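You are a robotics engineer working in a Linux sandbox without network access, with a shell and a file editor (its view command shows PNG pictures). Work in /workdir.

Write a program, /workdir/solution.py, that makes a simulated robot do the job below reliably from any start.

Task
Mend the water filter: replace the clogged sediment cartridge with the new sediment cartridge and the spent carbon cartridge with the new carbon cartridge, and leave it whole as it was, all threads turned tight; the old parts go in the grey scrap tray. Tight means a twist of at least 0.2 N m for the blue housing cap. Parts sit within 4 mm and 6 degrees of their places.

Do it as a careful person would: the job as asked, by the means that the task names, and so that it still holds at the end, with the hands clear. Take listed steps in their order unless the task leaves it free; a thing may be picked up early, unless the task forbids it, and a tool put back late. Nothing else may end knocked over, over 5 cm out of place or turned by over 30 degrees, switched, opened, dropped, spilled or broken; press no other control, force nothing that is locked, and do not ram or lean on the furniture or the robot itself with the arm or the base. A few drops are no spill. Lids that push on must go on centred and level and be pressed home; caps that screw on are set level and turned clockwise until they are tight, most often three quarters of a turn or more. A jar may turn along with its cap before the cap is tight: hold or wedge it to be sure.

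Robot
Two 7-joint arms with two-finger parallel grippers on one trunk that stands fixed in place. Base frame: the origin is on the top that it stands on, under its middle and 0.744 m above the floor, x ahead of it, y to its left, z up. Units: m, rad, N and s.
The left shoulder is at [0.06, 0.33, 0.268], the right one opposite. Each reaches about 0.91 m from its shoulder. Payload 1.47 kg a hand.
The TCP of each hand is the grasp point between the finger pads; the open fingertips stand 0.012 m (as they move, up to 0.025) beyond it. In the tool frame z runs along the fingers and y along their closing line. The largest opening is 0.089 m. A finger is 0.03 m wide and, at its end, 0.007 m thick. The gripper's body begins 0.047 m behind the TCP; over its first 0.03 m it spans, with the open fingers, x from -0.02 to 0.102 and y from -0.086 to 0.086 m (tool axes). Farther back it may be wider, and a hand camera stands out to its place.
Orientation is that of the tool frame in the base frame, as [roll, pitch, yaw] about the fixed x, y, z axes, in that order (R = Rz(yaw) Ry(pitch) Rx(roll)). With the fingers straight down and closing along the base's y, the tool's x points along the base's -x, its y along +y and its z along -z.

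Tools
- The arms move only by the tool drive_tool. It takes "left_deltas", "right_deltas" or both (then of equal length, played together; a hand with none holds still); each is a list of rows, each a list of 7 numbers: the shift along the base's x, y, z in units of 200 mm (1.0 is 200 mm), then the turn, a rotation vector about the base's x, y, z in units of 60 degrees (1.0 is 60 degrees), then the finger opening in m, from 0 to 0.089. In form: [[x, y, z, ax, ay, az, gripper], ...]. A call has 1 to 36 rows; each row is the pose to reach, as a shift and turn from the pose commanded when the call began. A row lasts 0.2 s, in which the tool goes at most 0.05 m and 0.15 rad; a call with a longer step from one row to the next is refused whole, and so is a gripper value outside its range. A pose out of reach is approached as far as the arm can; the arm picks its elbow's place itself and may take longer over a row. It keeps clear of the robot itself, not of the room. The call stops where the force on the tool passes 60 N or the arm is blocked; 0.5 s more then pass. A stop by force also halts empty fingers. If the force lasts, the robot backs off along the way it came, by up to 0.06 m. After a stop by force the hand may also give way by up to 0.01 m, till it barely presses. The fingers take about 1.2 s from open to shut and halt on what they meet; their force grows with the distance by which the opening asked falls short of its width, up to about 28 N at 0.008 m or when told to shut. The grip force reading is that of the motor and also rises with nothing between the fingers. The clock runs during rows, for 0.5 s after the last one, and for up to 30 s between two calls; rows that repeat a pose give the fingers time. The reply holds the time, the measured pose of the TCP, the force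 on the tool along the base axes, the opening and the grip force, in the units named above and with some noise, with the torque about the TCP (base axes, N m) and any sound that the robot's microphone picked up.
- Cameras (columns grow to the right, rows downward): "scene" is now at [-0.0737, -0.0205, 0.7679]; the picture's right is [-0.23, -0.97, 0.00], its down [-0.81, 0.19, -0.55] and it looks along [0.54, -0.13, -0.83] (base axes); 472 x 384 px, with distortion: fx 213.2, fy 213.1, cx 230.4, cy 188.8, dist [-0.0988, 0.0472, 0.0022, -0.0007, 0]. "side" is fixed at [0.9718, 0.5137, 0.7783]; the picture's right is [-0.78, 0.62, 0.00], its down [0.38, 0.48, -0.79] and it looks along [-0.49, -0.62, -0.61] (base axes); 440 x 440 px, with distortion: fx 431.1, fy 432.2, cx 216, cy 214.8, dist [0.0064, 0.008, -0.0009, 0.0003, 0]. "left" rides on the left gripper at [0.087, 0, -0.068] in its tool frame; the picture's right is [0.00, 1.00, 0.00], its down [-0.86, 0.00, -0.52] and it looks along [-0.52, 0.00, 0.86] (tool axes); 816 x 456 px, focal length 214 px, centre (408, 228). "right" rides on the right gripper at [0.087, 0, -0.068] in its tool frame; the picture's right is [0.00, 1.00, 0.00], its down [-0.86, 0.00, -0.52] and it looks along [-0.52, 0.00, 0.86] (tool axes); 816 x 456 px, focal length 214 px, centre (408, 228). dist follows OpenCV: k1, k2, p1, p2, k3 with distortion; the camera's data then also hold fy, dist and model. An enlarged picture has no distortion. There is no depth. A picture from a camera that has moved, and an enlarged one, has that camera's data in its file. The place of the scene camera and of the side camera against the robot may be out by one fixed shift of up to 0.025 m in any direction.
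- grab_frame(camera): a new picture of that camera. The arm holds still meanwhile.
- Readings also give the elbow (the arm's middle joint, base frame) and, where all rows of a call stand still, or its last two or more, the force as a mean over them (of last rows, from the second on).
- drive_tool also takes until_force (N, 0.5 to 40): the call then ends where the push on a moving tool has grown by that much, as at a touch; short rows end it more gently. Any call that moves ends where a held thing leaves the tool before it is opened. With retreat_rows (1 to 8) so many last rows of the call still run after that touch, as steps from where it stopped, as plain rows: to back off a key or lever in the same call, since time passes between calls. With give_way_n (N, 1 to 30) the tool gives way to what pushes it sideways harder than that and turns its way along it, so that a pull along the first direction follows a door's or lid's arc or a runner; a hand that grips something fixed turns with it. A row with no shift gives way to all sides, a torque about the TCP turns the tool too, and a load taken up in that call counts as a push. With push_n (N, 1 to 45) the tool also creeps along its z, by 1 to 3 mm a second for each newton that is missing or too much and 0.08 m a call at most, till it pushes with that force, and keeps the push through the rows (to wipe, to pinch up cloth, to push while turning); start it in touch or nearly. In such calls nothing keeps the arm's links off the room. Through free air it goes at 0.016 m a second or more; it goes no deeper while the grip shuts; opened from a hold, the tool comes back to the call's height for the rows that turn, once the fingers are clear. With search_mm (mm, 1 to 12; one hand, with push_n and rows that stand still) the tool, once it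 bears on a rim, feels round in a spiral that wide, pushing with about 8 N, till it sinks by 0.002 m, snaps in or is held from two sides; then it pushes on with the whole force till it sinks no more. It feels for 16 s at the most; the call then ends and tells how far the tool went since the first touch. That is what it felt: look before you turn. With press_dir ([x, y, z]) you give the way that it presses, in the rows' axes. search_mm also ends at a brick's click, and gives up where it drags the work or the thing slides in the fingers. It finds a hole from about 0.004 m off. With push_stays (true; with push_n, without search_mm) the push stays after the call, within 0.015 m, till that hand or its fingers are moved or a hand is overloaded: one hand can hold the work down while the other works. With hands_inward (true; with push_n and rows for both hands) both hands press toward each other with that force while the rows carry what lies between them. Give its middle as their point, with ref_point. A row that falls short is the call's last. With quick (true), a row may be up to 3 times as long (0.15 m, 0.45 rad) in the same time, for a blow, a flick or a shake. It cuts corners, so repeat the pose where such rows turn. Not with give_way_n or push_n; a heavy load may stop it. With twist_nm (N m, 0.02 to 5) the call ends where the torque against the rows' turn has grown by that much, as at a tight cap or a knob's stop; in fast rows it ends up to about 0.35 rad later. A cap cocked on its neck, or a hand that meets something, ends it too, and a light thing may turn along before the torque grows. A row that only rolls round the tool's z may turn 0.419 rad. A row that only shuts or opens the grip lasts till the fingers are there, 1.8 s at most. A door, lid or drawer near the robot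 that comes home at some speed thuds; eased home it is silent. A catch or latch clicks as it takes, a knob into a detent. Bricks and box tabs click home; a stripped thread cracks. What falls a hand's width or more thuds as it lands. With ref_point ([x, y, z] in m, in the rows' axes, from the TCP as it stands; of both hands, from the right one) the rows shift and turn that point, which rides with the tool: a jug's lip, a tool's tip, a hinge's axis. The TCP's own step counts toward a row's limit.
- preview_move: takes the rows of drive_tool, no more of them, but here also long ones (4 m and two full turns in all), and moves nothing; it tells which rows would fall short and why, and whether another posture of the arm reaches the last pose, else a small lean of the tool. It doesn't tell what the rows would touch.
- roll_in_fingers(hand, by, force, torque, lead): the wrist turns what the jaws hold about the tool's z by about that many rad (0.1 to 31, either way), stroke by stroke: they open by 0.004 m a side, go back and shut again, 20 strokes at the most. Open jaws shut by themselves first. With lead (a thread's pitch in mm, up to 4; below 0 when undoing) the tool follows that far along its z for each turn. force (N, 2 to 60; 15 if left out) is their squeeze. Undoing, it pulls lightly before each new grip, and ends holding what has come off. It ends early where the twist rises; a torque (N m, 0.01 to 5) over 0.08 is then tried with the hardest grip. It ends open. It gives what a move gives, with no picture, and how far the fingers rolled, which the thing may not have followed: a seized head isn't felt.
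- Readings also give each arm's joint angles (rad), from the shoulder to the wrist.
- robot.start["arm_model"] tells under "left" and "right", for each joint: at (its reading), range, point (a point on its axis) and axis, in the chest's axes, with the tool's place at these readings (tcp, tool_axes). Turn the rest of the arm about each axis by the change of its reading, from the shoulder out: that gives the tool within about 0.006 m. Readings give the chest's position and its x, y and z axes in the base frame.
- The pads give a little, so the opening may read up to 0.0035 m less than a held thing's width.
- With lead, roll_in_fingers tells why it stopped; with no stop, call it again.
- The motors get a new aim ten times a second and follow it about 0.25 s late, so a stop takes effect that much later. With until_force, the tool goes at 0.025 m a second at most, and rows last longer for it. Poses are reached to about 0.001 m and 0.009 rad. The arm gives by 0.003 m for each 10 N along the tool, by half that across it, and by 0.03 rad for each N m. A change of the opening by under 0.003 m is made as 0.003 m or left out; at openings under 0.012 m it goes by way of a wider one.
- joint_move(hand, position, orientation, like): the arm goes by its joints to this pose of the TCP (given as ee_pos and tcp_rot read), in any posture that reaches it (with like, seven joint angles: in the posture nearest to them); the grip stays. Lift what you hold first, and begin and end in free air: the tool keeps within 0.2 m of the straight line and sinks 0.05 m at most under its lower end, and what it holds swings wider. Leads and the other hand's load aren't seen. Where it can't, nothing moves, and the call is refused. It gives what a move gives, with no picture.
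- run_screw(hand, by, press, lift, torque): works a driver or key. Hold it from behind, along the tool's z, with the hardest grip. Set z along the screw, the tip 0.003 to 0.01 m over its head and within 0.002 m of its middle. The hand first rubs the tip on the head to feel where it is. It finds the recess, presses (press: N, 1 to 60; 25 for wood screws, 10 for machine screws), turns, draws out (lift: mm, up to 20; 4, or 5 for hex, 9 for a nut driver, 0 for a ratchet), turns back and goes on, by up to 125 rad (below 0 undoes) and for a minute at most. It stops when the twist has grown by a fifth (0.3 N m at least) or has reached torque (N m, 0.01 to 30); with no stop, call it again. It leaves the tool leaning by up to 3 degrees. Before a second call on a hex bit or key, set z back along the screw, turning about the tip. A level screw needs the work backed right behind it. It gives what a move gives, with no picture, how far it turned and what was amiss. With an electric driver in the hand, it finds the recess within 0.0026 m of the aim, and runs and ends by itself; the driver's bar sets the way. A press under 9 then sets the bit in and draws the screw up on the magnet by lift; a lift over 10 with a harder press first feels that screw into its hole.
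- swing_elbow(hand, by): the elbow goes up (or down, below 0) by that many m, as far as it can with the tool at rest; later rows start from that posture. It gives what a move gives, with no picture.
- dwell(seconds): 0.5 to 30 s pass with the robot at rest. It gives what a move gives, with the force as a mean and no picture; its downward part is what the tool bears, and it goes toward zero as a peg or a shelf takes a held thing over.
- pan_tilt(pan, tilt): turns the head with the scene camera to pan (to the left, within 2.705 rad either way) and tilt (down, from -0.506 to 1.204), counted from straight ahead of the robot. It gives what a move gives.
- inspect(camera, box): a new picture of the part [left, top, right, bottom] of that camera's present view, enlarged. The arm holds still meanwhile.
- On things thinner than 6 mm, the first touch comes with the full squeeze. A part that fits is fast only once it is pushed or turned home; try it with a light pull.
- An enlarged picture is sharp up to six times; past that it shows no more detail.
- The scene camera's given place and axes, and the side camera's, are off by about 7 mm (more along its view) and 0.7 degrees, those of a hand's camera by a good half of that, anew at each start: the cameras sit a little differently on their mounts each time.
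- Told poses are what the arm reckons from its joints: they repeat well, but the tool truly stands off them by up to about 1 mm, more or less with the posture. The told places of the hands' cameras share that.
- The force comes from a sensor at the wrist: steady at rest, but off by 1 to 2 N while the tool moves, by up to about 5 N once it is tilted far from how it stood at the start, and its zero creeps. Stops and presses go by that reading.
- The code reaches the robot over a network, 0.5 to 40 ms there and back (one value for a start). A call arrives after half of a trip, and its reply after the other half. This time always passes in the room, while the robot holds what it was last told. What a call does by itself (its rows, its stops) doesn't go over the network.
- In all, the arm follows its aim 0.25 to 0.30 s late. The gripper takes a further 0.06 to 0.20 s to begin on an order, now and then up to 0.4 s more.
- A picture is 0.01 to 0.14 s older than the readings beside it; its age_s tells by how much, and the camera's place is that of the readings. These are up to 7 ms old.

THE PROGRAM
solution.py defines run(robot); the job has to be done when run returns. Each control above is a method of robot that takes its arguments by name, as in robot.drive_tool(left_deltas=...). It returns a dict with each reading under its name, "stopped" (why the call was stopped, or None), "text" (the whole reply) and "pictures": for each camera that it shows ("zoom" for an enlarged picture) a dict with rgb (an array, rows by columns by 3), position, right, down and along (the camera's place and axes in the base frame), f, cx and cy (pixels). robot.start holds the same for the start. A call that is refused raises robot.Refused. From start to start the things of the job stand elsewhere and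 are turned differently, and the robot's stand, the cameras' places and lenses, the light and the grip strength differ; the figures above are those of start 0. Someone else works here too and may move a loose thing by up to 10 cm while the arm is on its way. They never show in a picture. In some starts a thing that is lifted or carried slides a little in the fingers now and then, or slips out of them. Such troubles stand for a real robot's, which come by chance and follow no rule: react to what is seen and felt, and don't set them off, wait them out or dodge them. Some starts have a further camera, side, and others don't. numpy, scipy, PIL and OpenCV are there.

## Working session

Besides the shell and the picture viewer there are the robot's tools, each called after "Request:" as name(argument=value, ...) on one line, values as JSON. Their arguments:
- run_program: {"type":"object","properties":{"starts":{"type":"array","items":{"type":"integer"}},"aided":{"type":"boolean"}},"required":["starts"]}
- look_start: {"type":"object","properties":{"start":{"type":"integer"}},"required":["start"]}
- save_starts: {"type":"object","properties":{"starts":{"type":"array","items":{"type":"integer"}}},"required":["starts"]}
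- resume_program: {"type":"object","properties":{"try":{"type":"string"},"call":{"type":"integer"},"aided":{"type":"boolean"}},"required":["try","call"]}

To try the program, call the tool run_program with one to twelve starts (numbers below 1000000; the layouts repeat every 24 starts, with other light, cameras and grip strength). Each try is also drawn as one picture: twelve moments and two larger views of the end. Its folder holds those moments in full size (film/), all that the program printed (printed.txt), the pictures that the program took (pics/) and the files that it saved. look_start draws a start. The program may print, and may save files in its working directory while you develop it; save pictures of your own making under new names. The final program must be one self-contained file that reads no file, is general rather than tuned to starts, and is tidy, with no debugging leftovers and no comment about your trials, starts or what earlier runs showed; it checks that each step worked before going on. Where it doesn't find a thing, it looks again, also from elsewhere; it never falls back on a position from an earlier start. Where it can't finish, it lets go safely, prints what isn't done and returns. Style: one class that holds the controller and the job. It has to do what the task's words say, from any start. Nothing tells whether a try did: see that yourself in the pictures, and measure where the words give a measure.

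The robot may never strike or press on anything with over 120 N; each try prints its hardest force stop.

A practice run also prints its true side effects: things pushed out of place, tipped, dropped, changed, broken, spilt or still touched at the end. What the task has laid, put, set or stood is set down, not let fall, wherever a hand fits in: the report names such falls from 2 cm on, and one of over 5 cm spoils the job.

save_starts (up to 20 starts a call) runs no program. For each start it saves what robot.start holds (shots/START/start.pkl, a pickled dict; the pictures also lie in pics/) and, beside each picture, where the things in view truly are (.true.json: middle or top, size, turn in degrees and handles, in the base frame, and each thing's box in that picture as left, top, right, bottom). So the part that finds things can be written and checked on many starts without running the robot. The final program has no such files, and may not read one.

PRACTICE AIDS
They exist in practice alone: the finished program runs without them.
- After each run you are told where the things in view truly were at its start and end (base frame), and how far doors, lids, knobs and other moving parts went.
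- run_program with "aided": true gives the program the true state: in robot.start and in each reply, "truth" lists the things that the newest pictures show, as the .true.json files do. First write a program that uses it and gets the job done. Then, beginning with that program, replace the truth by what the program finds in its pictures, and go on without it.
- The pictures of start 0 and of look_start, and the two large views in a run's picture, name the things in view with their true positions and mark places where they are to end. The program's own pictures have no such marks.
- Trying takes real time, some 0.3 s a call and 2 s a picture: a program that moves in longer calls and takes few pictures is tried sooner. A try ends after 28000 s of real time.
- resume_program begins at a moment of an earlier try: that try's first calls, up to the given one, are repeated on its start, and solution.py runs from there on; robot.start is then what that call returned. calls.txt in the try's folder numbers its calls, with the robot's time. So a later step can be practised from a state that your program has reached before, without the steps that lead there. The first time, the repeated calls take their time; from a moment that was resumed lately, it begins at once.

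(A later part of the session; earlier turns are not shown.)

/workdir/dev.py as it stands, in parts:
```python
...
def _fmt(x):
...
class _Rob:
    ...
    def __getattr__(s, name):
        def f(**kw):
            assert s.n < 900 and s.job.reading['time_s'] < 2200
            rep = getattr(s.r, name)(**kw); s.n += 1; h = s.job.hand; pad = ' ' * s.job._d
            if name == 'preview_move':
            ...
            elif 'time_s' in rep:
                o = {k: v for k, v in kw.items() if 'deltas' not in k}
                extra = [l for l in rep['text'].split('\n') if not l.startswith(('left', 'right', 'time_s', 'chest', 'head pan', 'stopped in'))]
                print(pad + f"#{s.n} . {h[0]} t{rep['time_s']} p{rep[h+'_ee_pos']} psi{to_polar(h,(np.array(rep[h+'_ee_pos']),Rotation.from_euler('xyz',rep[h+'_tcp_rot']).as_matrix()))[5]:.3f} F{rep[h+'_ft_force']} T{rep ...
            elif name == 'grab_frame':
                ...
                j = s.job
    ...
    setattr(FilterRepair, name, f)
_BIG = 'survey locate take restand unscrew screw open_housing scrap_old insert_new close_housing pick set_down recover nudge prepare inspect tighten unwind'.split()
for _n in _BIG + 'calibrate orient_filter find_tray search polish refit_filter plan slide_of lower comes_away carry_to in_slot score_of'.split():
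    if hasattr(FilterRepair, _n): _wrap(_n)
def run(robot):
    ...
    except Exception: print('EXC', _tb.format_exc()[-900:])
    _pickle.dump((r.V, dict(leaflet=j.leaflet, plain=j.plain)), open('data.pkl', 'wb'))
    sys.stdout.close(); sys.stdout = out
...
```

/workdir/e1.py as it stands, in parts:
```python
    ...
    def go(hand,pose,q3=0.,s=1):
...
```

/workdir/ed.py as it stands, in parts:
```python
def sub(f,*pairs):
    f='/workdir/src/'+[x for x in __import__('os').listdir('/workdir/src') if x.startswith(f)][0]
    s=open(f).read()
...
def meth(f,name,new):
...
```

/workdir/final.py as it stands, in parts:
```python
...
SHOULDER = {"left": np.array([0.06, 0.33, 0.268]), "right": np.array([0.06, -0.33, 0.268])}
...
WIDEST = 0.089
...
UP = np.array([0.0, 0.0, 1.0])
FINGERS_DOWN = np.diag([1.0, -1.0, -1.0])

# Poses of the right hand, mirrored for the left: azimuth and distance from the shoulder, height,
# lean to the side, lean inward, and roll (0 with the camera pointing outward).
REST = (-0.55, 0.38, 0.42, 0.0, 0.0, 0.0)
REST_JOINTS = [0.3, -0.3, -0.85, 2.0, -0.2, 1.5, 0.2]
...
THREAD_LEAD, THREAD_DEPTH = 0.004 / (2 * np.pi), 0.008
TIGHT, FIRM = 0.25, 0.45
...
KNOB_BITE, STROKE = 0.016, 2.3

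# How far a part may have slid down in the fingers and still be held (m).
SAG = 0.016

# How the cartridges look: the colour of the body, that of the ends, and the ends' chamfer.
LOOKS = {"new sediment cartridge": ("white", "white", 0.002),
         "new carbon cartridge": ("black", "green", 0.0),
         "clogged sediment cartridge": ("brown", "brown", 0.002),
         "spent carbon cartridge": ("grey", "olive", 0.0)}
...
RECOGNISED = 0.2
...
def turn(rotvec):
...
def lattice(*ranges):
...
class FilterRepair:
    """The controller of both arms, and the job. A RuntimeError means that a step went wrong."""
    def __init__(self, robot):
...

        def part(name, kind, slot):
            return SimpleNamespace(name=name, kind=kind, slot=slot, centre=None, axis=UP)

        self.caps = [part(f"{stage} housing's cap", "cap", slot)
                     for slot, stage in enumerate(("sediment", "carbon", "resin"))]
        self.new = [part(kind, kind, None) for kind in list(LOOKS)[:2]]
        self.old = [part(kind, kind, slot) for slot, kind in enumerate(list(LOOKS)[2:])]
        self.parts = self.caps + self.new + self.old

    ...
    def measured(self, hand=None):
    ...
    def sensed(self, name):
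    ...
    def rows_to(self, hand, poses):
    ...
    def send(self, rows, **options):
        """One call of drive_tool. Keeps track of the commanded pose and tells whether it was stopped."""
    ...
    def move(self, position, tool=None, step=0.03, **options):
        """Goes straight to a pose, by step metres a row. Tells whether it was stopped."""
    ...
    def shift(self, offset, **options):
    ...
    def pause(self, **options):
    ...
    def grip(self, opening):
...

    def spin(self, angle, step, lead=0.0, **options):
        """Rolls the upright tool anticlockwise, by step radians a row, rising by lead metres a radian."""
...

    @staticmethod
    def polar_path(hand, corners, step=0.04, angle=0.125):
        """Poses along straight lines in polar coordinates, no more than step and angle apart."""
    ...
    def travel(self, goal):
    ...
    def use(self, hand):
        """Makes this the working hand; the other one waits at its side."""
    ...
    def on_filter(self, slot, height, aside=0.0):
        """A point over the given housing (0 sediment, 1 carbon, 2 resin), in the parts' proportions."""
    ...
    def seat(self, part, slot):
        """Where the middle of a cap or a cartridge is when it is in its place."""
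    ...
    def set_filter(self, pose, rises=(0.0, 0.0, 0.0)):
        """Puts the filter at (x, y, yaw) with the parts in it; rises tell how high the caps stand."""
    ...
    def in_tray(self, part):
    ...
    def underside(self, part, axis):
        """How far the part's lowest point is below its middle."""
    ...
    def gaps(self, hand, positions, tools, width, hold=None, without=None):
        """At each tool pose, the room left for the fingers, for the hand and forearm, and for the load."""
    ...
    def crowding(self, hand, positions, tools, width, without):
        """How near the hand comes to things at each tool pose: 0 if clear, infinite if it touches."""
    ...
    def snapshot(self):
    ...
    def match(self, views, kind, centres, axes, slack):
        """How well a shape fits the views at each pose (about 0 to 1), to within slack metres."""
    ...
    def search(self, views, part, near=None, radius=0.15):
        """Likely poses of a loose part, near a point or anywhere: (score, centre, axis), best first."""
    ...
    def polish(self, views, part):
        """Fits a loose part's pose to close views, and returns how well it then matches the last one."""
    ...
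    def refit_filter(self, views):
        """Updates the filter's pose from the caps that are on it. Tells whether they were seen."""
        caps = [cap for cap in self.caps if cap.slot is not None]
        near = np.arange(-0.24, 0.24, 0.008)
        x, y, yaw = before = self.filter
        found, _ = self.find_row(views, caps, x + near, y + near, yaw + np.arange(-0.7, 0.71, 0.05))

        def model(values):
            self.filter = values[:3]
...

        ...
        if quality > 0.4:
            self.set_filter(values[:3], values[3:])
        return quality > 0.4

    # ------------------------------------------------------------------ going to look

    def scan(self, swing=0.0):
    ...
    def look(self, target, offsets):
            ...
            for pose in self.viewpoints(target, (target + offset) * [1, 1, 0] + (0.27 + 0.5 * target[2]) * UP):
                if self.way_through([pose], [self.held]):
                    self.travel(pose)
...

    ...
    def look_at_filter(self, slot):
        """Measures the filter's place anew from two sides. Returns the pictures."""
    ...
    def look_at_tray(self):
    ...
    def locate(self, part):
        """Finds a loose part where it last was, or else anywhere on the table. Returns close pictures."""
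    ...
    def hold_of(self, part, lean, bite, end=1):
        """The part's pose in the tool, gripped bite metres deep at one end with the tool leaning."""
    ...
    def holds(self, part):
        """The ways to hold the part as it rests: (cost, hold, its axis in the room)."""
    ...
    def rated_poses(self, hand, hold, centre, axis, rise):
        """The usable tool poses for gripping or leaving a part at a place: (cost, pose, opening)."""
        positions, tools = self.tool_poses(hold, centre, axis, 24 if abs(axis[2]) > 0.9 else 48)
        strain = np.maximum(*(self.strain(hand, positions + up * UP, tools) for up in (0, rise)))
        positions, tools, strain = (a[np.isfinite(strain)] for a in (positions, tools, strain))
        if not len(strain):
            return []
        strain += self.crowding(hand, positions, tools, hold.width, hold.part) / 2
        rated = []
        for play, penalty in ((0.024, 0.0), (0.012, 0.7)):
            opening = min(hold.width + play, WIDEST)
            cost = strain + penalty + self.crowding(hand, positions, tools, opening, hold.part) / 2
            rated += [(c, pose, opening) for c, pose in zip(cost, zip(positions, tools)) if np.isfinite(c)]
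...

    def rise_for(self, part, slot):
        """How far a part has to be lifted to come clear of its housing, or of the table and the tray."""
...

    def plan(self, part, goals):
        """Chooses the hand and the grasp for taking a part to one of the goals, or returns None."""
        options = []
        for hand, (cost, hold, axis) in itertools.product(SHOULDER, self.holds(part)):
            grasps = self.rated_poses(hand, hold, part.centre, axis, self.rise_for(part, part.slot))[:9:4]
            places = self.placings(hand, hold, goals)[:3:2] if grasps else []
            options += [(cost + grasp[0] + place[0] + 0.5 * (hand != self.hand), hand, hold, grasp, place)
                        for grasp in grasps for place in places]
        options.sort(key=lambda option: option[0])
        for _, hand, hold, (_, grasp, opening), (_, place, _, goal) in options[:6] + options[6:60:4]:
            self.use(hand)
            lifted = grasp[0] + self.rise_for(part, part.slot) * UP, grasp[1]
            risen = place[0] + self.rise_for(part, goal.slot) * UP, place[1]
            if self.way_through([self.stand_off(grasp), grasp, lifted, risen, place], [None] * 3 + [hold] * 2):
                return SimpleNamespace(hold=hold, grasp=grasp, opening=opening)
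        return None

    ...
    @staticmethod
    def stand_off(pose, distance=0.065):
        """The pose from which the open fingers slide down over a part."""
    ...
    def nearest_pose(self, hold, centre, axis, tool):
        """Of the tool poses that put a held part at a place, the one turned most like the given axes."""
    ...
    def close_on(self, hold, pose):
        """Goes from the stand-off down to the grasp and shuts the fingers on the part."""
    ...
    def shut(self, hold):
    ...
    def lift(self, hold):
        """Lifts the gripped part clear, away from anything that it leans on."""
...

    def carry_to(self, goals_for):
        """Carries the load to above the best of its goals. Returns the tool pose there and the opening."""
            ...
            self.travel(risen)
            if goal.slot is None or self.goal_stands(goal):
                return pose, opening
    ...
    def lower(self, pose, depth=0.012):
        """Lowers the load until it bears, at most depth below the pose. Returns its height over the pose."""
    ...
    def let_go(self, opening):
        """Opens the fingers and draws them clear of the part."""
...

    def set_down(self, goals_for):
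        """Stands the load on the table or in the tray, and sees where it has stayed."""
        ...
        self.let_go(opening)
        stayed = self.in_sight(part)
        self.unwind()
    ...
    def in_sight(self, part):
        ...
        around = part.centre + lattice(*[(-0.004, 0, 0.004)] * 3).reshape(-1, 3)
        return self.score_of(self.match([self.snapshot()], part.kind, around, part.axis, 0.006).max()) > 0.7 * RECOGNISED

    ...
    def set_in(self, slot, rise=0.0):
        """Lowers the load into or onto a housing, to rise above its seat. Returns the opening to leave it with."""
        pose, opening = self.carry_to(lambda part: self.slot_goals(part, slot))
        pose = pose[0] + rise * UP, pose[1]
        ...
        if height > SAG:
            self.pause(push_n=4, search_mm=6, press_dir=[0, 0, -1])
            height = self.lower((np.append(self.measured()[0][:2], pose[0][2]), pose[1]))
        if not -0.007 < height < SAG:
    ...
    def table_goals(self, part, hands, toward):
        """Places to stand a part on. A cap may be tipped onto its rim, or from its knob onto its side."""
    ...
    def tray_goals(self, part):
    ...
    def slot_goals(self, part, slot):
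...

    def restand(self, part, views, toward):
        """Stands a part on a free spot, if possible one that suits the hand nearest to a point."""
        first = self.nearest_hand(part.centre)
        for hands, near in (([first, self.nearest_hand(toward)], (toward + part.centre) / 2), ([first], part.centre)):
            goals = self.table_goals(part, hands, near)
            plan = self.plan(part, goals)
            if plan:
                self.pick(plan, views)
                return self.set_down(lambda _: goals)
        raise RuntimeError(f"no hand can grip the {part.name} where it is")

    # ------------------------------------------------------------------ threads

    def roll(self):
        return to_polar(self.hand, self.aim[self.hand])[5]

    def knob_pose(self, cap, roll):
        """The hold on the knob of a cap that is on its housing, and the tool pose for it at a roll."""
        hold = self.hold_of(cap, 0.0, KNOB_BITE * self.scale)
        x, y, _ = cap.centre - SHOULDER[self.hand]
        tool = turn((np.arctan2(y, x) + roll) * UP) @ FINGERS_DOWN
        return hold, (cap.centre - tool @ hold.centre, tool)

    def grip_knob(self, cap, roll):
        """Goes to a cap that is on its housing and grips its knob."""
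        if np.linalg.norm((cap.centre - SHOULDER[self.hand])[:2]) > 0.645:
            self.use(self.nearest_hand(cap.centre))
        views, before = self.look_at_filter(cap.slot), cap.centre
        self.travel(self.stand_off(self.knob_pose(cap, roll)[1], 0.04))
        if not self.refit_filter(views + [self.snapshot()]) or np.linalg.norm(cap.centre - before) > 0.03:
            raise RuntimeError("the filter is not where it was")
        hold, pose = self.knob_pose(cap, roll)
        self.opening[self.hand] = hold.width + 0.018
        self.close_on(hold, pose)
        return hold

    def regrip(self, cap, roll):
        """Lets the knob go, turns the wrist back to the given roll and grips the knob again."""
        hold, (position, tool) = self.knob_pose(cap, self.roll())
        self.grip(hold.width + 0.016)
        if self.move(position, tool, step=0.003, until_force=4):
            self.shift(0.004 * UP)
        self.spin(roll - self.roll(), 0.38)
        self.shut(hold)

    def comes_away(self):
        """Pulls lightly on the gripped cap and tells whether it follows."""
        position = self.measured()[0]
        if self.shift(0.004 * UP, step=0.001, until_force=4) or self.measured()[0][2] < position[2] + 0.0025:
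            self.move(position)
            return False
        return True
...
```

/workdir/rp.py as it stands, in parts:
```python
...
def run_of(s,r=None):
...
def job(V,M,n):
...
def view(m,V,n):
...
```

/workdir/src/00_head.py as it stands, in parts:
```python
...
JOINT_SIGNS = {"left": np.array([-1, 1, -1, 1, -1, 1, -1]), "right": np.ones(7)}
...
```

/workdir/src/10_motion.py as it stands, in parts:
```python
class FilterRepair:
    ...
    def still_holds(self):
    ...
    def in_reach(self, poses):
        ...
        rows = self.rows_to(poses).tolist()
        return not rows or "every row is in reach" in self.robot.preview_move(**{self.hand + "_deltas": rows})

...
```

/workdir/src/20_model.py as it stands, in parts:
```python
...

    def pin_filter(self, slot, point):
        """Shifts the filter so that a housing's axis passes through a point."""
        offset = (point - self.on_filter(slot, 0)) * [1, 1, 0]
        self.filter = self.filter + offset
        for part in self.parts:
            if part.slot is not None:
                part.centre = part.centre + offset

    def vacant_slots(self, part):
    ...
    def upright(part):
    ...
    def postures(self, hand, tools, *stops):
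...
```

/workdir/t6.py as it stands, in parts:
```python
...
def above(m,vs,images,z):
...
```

```bash
cd /workdir && cat > /tmp/e.py <<'EOF'
import sys; sys.path.insert(0,'/workdir')
from ed import *
sub('10','''self.robot.preview_move(**{self.hand + "_deltas": rows})''','''self.robot.preview_move(**{self.hand + "_deltas": rows})["text"]''')
meth('20','pin_filter','''
    def pin_filter(self, slot, point):
        """Shifts the filter and the parts in it so that a housing's axis passes through a point."""
        self.filter = self.filter + (point - self.on_filter(slot, 0)) * [1, 1, 0]
        for part in self.parts:
            if part.slot is not None:
                part.centre = np.append(self.on_filter(part.slot, 0)[:2], part.centre[2])
''')
sub('00','''# How far a part may have slid down in the fingers and still be held (m).
SAG = 0.016
''','''# How far a part may have slid down in the fingers and still be held; how far off the hand waits (m).
SAG, STAND_OFF = 0.016, 0.065
''')
sub('60','''        strain = np.maximum(*(self.strain(hand, positions + up * UP, tools) for up in (0, rise)))
        positions, tools, strain = (a[np.isfinite(strain)] for a in (positions, tools, strain))
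        if not len(strain):
            return []
        strain += self.crowding(hand, positions, tools, hold.width, hold.part) / 2
''','''        near = (tools[:, 2, 2] < -0.25) & (np.linalg.norm(positions - SHOULDER[hand], axis=1) < 0.92)
        strain = np.full(len(tools), np.inf)
        if near.any():
            stops = positions[near], positions[near] + max(rise, STAND_OFF) * UP
            strain[near] = self.postures(hand, tools[near], *stops)[1].min(axis=0)
        positions, tools, strain = (a[np.isfinite(strain)] for a in (positions, tools, strain))
        if not len(strain):
            return []
        strain += self.crowding(positions, tools, hold.width, hold.part) / 2
        strain += self.random.uniform(0, 0.5 * self.setbacks, len(strain))
''','self.crowding(hand, positions, tools, opening, hold.part)','self.crowding(positions, tools, opening, hold.part)',
'''        """The usable tool poses for gripping or leaving a part at a place: (cost, pose, opening)."""
''','''        """The usable tool poses for gripping or leaving a part at a place: (cost, pose, opening), best first.

        After setbacks the costs are shaken up, so that other ways get their turn.
        """
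''','distance=0.065','distance=STAND_OFF')
meth('60','way_through','')
meth('60','plan','''
    def plan(self, part, goals):
        """Chooses the hand and the grasp for taking a part to one of the goals, or returns None."""
        grasps, rise = [], self.rise_for(part, part.slot)
        for hand, (cost, hold, axis) in itertools.product(SHOULDER, self.holds(part)):
            for strain, pose, opening in self.rated_poses(hand, hold, part.centre, axis, rise)[:1]:
                grasps.append(SimpleNamespace(hand=hand, hold=hold, pose=pose, opening=opening,
                                              cost=cost + strain + 0.5 * (hand != self.hand)))
        best, least = None, np.inf
        for grasp in sorted(grasps, key=lambda grasp: grasp.cost):
            placings = self.placings(grasp.hand, grasp.hold, goals) if grasp.cost < least else []
            if placings and grasp.cost + placings[0][0] < least:
                best, least = grasp, grasp.cost + placings[0][0]
        return best
''')
meth('60','pick','''
    def pick(self, grasp, views):
        """Takes a part, after a last look at it from just above."""
        hold, part, (position, tool) = grasp.hold, grasp.hold.part, grasp.pose
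        self.use(grasp.hand)
        self.grip(grasp.opening)
        if not self.travel(*self.stand_off(grasp.pose), position, position + self.rise_for(part, part.slot) * UP):
            raise RuntimeError(f"the hand cannot get to the {part.name}")
        views, before = views + [self.snapshot()], part.centre
        if part.slot is None:
            seen = self.polish(views, part) > 0.6 * RECOGNISED
        else:
            seen = self.refit_filter(views)
        if not seen or np.linalg.norm(part.centre - before) > 0.012:
            raise RuntimeError(f"the {part.name} is not where it was")
        self.close_on(hold, self.nearest_pose(hold, part.centre, part.axis, tool))
        self.lift(hold)
''')
meth('60','carry_to','''
    def carry_to(self, goals):
        """Carries the load to above the best of its goals. Returns the tool pose there and the opening."""
        hold = self.held
        for _, (position, tool), opening, goal in self.placings(self.hand, hold, goals)[:8]:
            if self.travel(position + self.rise_for(hold.part, goal.slot) * UP, tool, position):
                return (position, tool), opening
        raise RuntimeError(f"the {hold.part.name} cannot be taken to its place")
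''')
meth('60','goal_stands','')
meth('60','score_of','')
meth('60','set_down','''
    def set_down(self, goals):
        """Stands the load on the table or in the tray, and sees where it has stayed."""
        part = self.held.part
        pose, opening = self.carry_to(goals)
        if not -0.018 < self.lower(pose, 0.02) < 0.026:
            raise RuntimeError(f"the {part.name} did not come to rest where it should")
        self.let_go(opening)
        if not self.in_sight(part, [self.snapshot()]):
            self.locate(part)
''')
meth('60','in_sight','''
    def in_sight(self, part, views):
        """Whether the pictures show the part where it is taken to be."""
        around = part.centre + lattice(*[(-0.004, 0, 0.004)] * 3).reshape(-1, 3)
        return self.match(views, part.kind, around, part.axis, 0.006).max() > 0.7 * RECOGNISED
''')
sub('60','self.carry_to(lambda part: self.slot_goals(part, slot))','self.carry_to(self.slot_goals(self.held.part, slot))',
'''            self.pause(push_n=4, search_mm=6, press_dir=[0, 0, -1])
''','''            self.send(self.rows_to([self.aim[self.hand]] * 3), push_n=4, search_mm=6, press_dir=[0, 0, -1])
            self.aim[self.hand] = self.measured()
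''')
sub('40','''        """Updates the filter's pose from the caps that are on it. Tells whether they were seen."""
        caps = [cap for cap in self.caps if cap.slot is not None]
''','''        """Updates the filter's pose from the caps that are on it. Tells whether they were seen.

        An open housing's place is better known from its own cap, unless the filter has moved since.
        """
        caps = [cap for cap in self.caps if cap.slot is not None]
        known = [(slot, self.on_filter(slot, 0)) for slot in range(3) if all(cap.slot != slot for cap in caps)]
''','''            self.set_filter(values[:3], values[3:])
        return''','''            self.set_filter(values[:3], values[3:])
        for slot, point in known:
            if np.linalg.norm(self.on_filter(slot, 0) - point) < 0.005:
                self.pin_filter(slot, point)
        return''')
meth('70','take','''
    def take(self, part, goals):
        """Picks a part up so that it can go to one of its goals, standing it elsewhere first if need be.

        Returns False, with nothing in the hand, if the part turns out to be where it belongs.
        """
        for _ in range(5):
            if part.slot is None:
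                views = self.locate(part)
            if self.is_placed(part):
                return False
            if part.slot is not None:
                views = self.look_at_filter(part.slot)
            grasp = self.plan(part, goals) if self.upright(part) else None
            if grasp:
                self.pick(grasp, views)
                return True
            self.restand(part, views, goals[0].centre if goals else part.centre)
        raise RuntimeError(f"the {part.name} cannot be held the right way")
''')
meth('70','restand','''
    def restand(self, part, views, toward):
        """Stands a part on a free spot, if possible one that suits the hand nearest to a point."""
        first = self.nearest_hand(part.centre)
        for hands, near in (([first, self.nearest_hand(toward)], (toward + part.centre) / 2), ([first], part.centre)):
            goals = self.table_goals(part, hands, near)
            grasp = self.plan(part, goals)
            if grasp:
                self.pick(grasp, views)
                return self.set_down(goals)
        raise RuntimeError(f"no hand can grip the {part.name} where it is")
''')
sub('70','''    @staticmethod
    def nearest_hand''','''    def is_placed(self, part):
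        return self.in_tray(part) if part.home is None else part.slot == part.home

    @staticmethod
    def nearest_hand''')
sub('10','''        def part(name, kind, slot):
            return SimpleNamespace(name=name, kind=kind, slot=slot, centre=None, axis=UP)

        self.caps = [part(f"{stage} housing's cap", "cap", slot)
                     for slot, stage in enumerate(("sediment", "carbon", "resin"))]
        self.new = [part(kind, kind, None) for kind in list(LOOKS)[:2]]
        self.old = [part(kind, kind, slot) for slot, kind in enumerate(list(LOOKS)[2:])]
''','''        def part(name, kind, slot, home):
            """slot is the housing that the part is in or on, and home the one where it belongs."""
            return SimpleNamespace(name=name, kind=kind, slot=slot, home=home, centre=None, axis=UP)

        self.caps = [part(f"{stage} housing's cap", "cap", slot, slot) for slot, stage in enumerate(STAGES)]
        self.new = [part(kind, kind, None, slot) for slot, kind in enumerate(list(LOOKS)[:2])]
        self.old = [part(kind, kind, slot, None) for slot, kind in enumerate(list(LOOKS)[2:])]
''')
sub('00','''# How the cartridges look''','''# The filter's housings, in their order.
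STAGES = ("sediment", "carbon", "resin")

# How the cartridges look''')
s=open('/workdir/src/70_job.py').read()
s=s[:s.index('    # ------------------------------------------------------------------ threads')]+'''    # ------------------------------------------------------------------ threads

    def roll(self):
        """How far the wrist has rolled the upright tool, anticlockwise from the middle of its range."""
        return -self.sensed("joint angles")[6] * JOINT_SIGNS[self.hand][6]

    def knob_hold(self, cap):
        return self.hold_of(cap, 0.0, KNOB_BITE * self.scale)

    def grip_knob(self, cap, roll):
        """Goes to a cap that is on its housing and grips its knob, with the wrist at about the given roll."""
        if np.linalg.norm((cap.centre - SHOULDER[self.hand])[:2]) > 0.62:
            self.use(self.nearest_hand(cap.centre))
        views, before, hold = self.look_at_filter(cap.slot), cap.centre, self.knob_hold(cap)
        x, y, _ = cap.centre - SHOULDER[self.hand]
        tool = turn((np.arctan2(y, x) + roll) * UP) @ FINGERS_DOWN
        position = cap.centre - tool @ hold.centre
        if not self.travel(position + 0.04 * UP, tool, position):
            raise RuntimeError(f"the hand cannot get to the {cap.name}")
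        if not self.refit_filter(views + [self.snapshot()]) or np.linalg.norm(cap.centre - before) > 0.03:
            raise RuntimeError("the filter is not where it was")
        self.opening[self.hand] = hold.width + 0.018
        self.close_on(hold, (cap.centre - tool @ hold.centre, tool))

    def regrip(self, cap, roll):
        """Lets go of a cap that is on its thread, turns the wrist back to the given roll and grips it again."""
        hold = self.knob_hold(cap)
        self.pin_filter(cap.slot, cap.centre)
        self.grip(hold.width + 0.016)
        if self.move(*self.nearest_pose(hold, cap.centre, UP, self.aim[self.hand][1]), step=0.003, until_force=4):
            self.shift(0.004 * UP)
        self.spin(roll - self.roll(), 0.38)
        self.shut(hold)

    def comes_away(self):
        """Pulls lightly on the gripped cap and tells whether it follows."""
        position = self.measured()[0]
        if self.shift(0.004 * UP, step=0.001, until_force=4) or self.measured()[0][2] < position[2] + 0.0025:
            self.move(position)
            return False
        return True

    def turn_cap(self, cap, angle, step, **options):
        """Turns the gripped cap anticlockwise along its thread. Tells whether it was stopped.

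        The cap leads the hand round its axis, so a long stroke also shows where that axis is.
        """
        def place_and_direction():
            position, tool = self.measured()
            return complex(*(position + GIVE * self.sensed("ft_force"))[:2]), complex(*tool[:2, 0])

        roll, (start, facing) = self.roll(), place_and_direction()
        stopped = self.spin(angle, step, THREAD_LEAD, **options)
        seat, (end, now_facing) = self.seat(cap, cap.slot), place_and_direction()
        rise = cap.centre[2] - seat[2] + (self.roll() - roll) * THREAD_LEAD
        cap.centre = seat + np.clip(rise, 0, THREAD_DEPTH) * UP
        if abs(now_facing - facing) > 1.3:
            axis = (start * now_facing - end * facing) / (now_facing - facing)
            cap.centre[:2] = axis.real, axis.imag
        return stopped

    def unscrew(self, cap):
        """Unscrews a cap, stroke by stroke, and lifts it off."""
        self.grip_knob(cap, -STROKE)
        self.turn_cap(cap, 0.3, 0.04)
        for _ in range(5):
            self.turn_cap(cap, STROKE - self.roll(), 0.14)
            if self.comes_away():
                return self.lift(self.knob_hold(cap))
            self.regrip(cap, -STROKE)
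        raise RuntimeError(f"the {cap.name} does not come off")

    def screw(self, cap):
        """Turns the gripped cap clockwise, stroke by stroke, until it is tight."""
        for _ in range(6):
            if self.turn_cap(cap, -STROKE - self.roll(), 0.13, twist_nm=TIGHT) and self.tighten():
                return
            if self.roll() < 0.5 - STROKE:
                self.regrip(cap, STROKE)
        raise RuntimeError(f"the {cap.name} does not come tight")

    def tighten(self):
        """Winds the twist up in small steps, until it is firm or the whole filter turns along with it.

        Tells whether the cap then bears a tight twist.
        """
        for _ in range(20):
            self.spin(-0.01, 0.005)
            if self.sensed("wrist_torque")[2] > FIRM:
                break
        return self.sensed("wrist_torque")[2] > TIGHT

    # ------------------------------------------------------------------ the job

    def prepare(self, slot):
        """Makes sure that a new cartridge is at hand, and stands it up if it lies or leans."""
        part = self.new[slot]
        views = self.locate(part)
        if not self.upright(part):
            self.restand(part, views, self.seat(part, slot))

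    def open_housing(self, slot):
        """Unscrews a cap and stands it on the table."""
        cap = self.caps[slot]
        views = self.locate(cap) if cap.slot is None else None
        if cap.slot is not None:
            self.unscrew(cap)
            self.set_down(self.table_goals(cap, [self.hand], self.seat(cap, slot)))
        elif not self.upright(cap) or cap.centre[2] > self.table + 0.055:
            self.restand(cap, views, self.seat(cap, slot))

    def scrap_old(self, slot):
        """Takes an old cartridge out of its housing and stands it in the tray."""
        part = self.old[slot]
        if self.setbacks:
            self.look_at_tray()
        if self.take(part, self.tray_goals(part)):
            self.set_down(self.tray_goals(part))
            self.look_at_tray()
        if not self.is_placed(part):
            raise RuntimeError(f"the {part.name} is not in the tray")

    def insert_new(self, slot):
        """Stands a new cartridge in its housing."""
        part = self.new[slot]
        if self.take(part, self.slot_goals(part, slot)):
            self.let_go(self.set_in(slot))
        views = self.look_at_filter(slot)
        part.centre, part.axis = self.seat(part, slot), UP
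        part.slot = slot if self.in_sight(part, views) else None
        if not self.is_placed(part):
            raise RuntimeError(f"the {part.name} does not show in its housing")

    def close_housing(self, slot):
        """Sets a cap on its housing and screws it tight."""
        cap = self.caps[slot]
        if self.take(cap, self.slot_goals(cap, slot)):
            self.set_in(slot, THREAD_DEPTH)
            cap.centre, cap.axis, cap.slot, self.held = self.seat(cap, slot) + THREAD_DEPTH * UP, UP, slot, None
            self.regrip(cap, STROKE)
        else:
            self.grip_knob(cap, STROKE)
        self.screw(cap)
        self.let_go(self.sensed("width") + 0.018)
        self.look_at_filter(slot)
        if cap.centre[2] > self.caps[2].centre[2] + 0.004:
            self.open_housing(slot)
            raise RuntimeError(f"the {cap.name} came tight before it was down")

    def recover(self):
        """After a mishap: sets down what is still held, draws the open hand clear and checks the filter's place."""
        hold = self.held
        if hold and self.still_holds():
            position, tool = self.measured()
            foot = (position + tool @ hold.centre)[2] - self.underside(hold.part, tool @ hold.axis)
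            at_filter = any(np.linalg.norm((position - self.on_filter(slot, 0))[:2]) < 0.04 for slot in range(3))
            self.shift(np.clip(self.table + (0.175 if at_filter else 0.06) - foot, 0.005, 0.12) * UP, step=0.015)
            self.set_down(self.table_goals(hold.part, [self.hand], position))
        elif hold or np.min(self.gaps(*(a[None] for a in self.measured()), WIDEST)) < 0.02:
            self.let_go(max(self.sensed("width") + 0.016, 0.06))
            if hold:
                hold.part.centre[2], hold.part.axis = self.table + 0.04, UP
                self.reading = self.robot.dwell(seconds=3)
        if self.tray:
            self.look_at_filter(1)

    def abandon(self):
        """The last resort: lowers a load where it is until it bears, and lets it go."""
        if self.held:
            self.shift(-0.3 * UP, step=0.01, until_force=4)
            self.let_go(self.sensed("width") + 0.016)

    def succeeds(self, action, *arguments):
        try:
            action(*arguments)
        except (RuntimeError, self.robot.Refused) as trouble:
            print(f"Trouble: {trouble}.")
            return False
        return True

    def attempt(self, tries, step, *arguments):
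        """Does a step, recovering and trying again where it goes wrong. Tells whether it worked."""
        for self.setbacks in range(tries):
            if self.succeeds(step, *arguments):
                return True
            if not any(self.succeeds(remedy) for remedy in (self.recover, self.recover, self.abandon)):
                break
        return False

    def work(self):
        """Does the job step by step, and says what is left if a step cannot be done."""
        steps = [(step, slot, words.format(stage)) for slot, stage in enumerate(STAGES[:2]) for step, words in (
            (self.open_housing, "open the {} housing"), (self.scrap_old, "scrap the old {} cartridge"),
            (self.insert_new, "put in the new {} cartridge"), (self.close_housing, "close the {} housing"))]
        if self.attempt(2, self.survey):
            for slot in range(2):
                self.attempt(3, self.prepare, slot)
            while steps and self.attempt(6, *steps[0][:2]):
                steps.pop(0)
        self.succeeds(self.assume, REST)
        print("Not done: " + ", ".join(step[2] for step in steps) + "." if steps else "The filter is mended.")


def run(robot):
    FilterRepair(robot).work()
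'''
open('/workdir/src/70_job.py','w').write(s)
sub('00','''FINGERS_DOWN = np.diag([1.0, -1.0, -1.0])
''','''FINGERS_DOWN = np.diag([1.0, -1.0, -1.0])

# How far the tool gives to a sideways push, beyond what its readings show (m per N).
GIVE = 0.00015
''')
s=open('/workdir/dev.py').read()
a=s.index(" psi{to_polar"); b=s.index(" F{rep[h+'_ft_force']}")
s=s[:a]+" q{np.round(rep[h+'_joint angles'],2).tolist()}"+s[b:]
s=s.replace(""" q5={rep[h+'_joint angles'][4]:.1f}""","").replace('''f"#{s.n} . {h[0]} t''','''f"#{s.n} . {h[0]}{'J' if name=='joint_move' else ''} t''')
s=s.replace("if 'deltas' not in k}","if 'deltas' not in k and name != 'joint_move'}")
s=s.replace("leaflet=j.leaflet","scenery=j.scenery").replace("""if 'grasp' in d: return f"plan({_fmt(x.hold)} open {x.opening:.3f} {_fmt(x.grasp)})\"""","""if 'pose' in d: return f"plan({x.hand} c{x.cost:.2f} {_fmt(x.hold)} open {x.opening:.3f} {_fmt(x.pose)})\"""")
s=s.replace("rep = getattr(s.r, name)(**kw); s.n += 1;","""try: rep = getattr(s.r, name)(**kw)
            except s.Refused as e: print(' ' * s.job._d + 'REFUSED', name, str(e)[:200], {k: np.round(v, 2) for k, v in kw.items() if k in ('like', 'position')}); raise
            s.n += 1;""")
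s=s.replace("slide_of lower comes_away carry_to in_slot score_of","lower comes_away carry_to in_sight find_leaflet").replace("nudge prepare inspect tighten unwind","roll_clear prepare tighten scan abandon")
open('/workdir/dev.py','w').write(s)
EOF
python3 /tmp/e.py && ./mk.sh && python3 -m pyflakes final.py 2>&1 | head; cat > t15.py <<'EOF'
# cap height errors in look_at_filter pairs
from rp import *
import re
for s in sys.argv[2:]:
    V,M=run_of(s,sys.argv[1]); M.pop('leaflet',None); L=open(f'runs/{sys.argv[1]}_start{s}/log.txt').read().split('\n'); pics=[]; t=False
    for l in L:
        m=re.search(r'#(\d+) pic',l)
        if m: pics.append(int(m[1]))
        if '> tighten' in l: t=True
        if t and 'refit_filter' in l:
            t=False; j=job(V,M,pics[-1]); j.scenery=[]; vs=[view(j,V,n) for n in pics[-2:]]; ok=j.refit_filter(vs)
            T=[np.array(x['centre']) for x in V[pics[-1]]['truth'] if x['name'].startswith('blue')]
            print(s,pics[-1],ok,[np.round((c.centre-min(T,key=lambda x:np.linalg.norm(x-c.centre)))*1e3,1) for c in j.caps],[x[2] for x in T])
EOF
python3 t15.py 015 0 1 5 6 9 10 12 19
```

```text
1571 final.py
python3.13: No module named pyflakes
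0 234 True [array([-0.6, -0.9, -0.1]), array([ 0. , -0.3, -0. ]), array([-0.3, -0.6, -0.2])] [np.float64(0.141), np.float64(0.141), np.float64(0.141)]
0 400 True [array([-0.4, -0.8, -0.2]), array([ 0.2, -0.2,  0.4]), array([-0.1,  0.5,  0.2])] [np.float64(0.141), np.float64(0.141), np.float64(0.141)]
1 267 True [array([-0.3, -0.3, -1.4]), array([ 0.4, -0.1, -1.8]), array([ 0.1,  0.1, -2. ])] [np.float64(0.149), np.float64(0.152), np.float64(0.149)]
1 410 True [array([-0.2, -0.4, -1.8]), array([ 0.5, -0.2, -1. ]), array([ 0.2,  0. , -1.7])] [np.float64(0.149), np.float64(0.149), np.float64(0.149)]
5 293 True [array([ 2.8,  0.1, -3.3]), array([ 1.6,  1.2, -2.8]), array([ 1.5,  1.3, -4.4])] [np.float64(0.143), np.float64(0.144), np.float64(0.143)]
5 438 True [array([ 1.6, -0.4, -3.1]), array([ 1. ,  0.2, -6.6]), array([-0.6,  0.8, -3.9])] [np.float64(0.143), np.float64(0.143), np.float64(0.143)]
5 473 True [array([ 1.8, -1.5, -4.9]), array([ 0.5, -0.3, -6.8]), array([ 0.3,  0. , -4.7])] [np.float64(0.143), np.float64(0.143), np.float64(0.143)]
5 512 True [array([ 1.1, -1.6, -4.3]), array([ 0.5, -0.2, -6.4]), array([-0.2,  0.3, -3.9])] [np.float64(0.143), np.float64(0.143), np.float64(0.143)]
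6 199 True [array([-0.2,  1.1,  0.6]), array([0.4, 0.3, 0. ]), array([-0. ,  0.6,  1.6])] [np.float64(0.14), np.float64(0.141), np.float64(0.14)]
6 406 True [array([-0.7,  1.3,  1.1]), array([-0.1,  0.5,  0.5]), array([-0.4,  0.6,  1.2])] [np.float64(0.14), np.float64(0.14), np.float64(0.14)]
9 195 True [array([ 0.9, -1. , -0.9]), array([ 0.9, -0.2,  1.4]), array([-0.1,  0.7,  3. ])] [np.float64(0.135), np.float64(0.135), np.float64(0.135)]
9 225 True [array([ 1.5, -1.4, -0.9]), array([ 1.3, -0.4,  0.2]), array([0.1, 0.6, 2.9])] [np.float64(0.135), np.float64(0.135), np.float64(0.135)]
9 257 True [array([ 1.8, -1.1, -0.5]), array([ 1.6, -0.1,  0.1]), array([0.3, 0.9, 2.6])] [np.float64(0.135), np.float64(0.135), np.float64(0.135)]
9 408 True [array([1.8, 1.2, 2.1]), array([ 1.7,  1.3, -0.1]), array([2.7, 0.4, 2. ])] [np.float64(0.135), np.float64(0.135), np.float64(0.135)]
10 243 True [array([-0.2, -0.2,  3.1]), array([-0.3, -0.8,  2.6]), array([-0.4, -0.5,  1.5])] [np.float64(0.149), np.float64(0.15), np.float64(0.149)]
10 417 True [array([-0.4,  0.1,  3.6]), array([-0.4, -0.5,  3. ]), array([-0.5, -0.1,  1.9])] [np.float64(0.149), np.float64(0.149), np.float64(0.149)]
12 266 True [array([-0.9, -1. ,  1.1]), array([-0.3, -1.1,  1.2]), array([ 0.3, -1.1,  1.8])] [np.float64(0.141), np.float64(0.141), np.float64(0.141)]
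12 431 True [array([-0. , -0.1, -0.3]), array([ 0.1, -0.3,  1.6]), array([ 1.2, -0.4,  0. ])] [np.float64(0.141), np.float64(0.141), np.float64(0.141)]
19 218 True [array([ 0.2, -0.4,  2.8]), array([0.6, 0.4, 1.6]), array([-0.1,  0.3,  1.7])] [np.float64(0.142), np.float64(0.143), np.float64(0.142)]
19 248 True [array([ 0.4, -0.3,  2.1]), array([0.8, 0.6, 1.7]), array([0.1, 0.4, 1.7])] [np.float64(0.142), np.float64(0.143), np.float64(0.142)]
19 396 True [array([-0.2,  0.3, -0.8]), array([ 0.2,  1.2, -1.2]), array([-0.3,  1. , -1.2])] [np.float64(0.142), np.float64(0.142), np.float64(0.142)]
```

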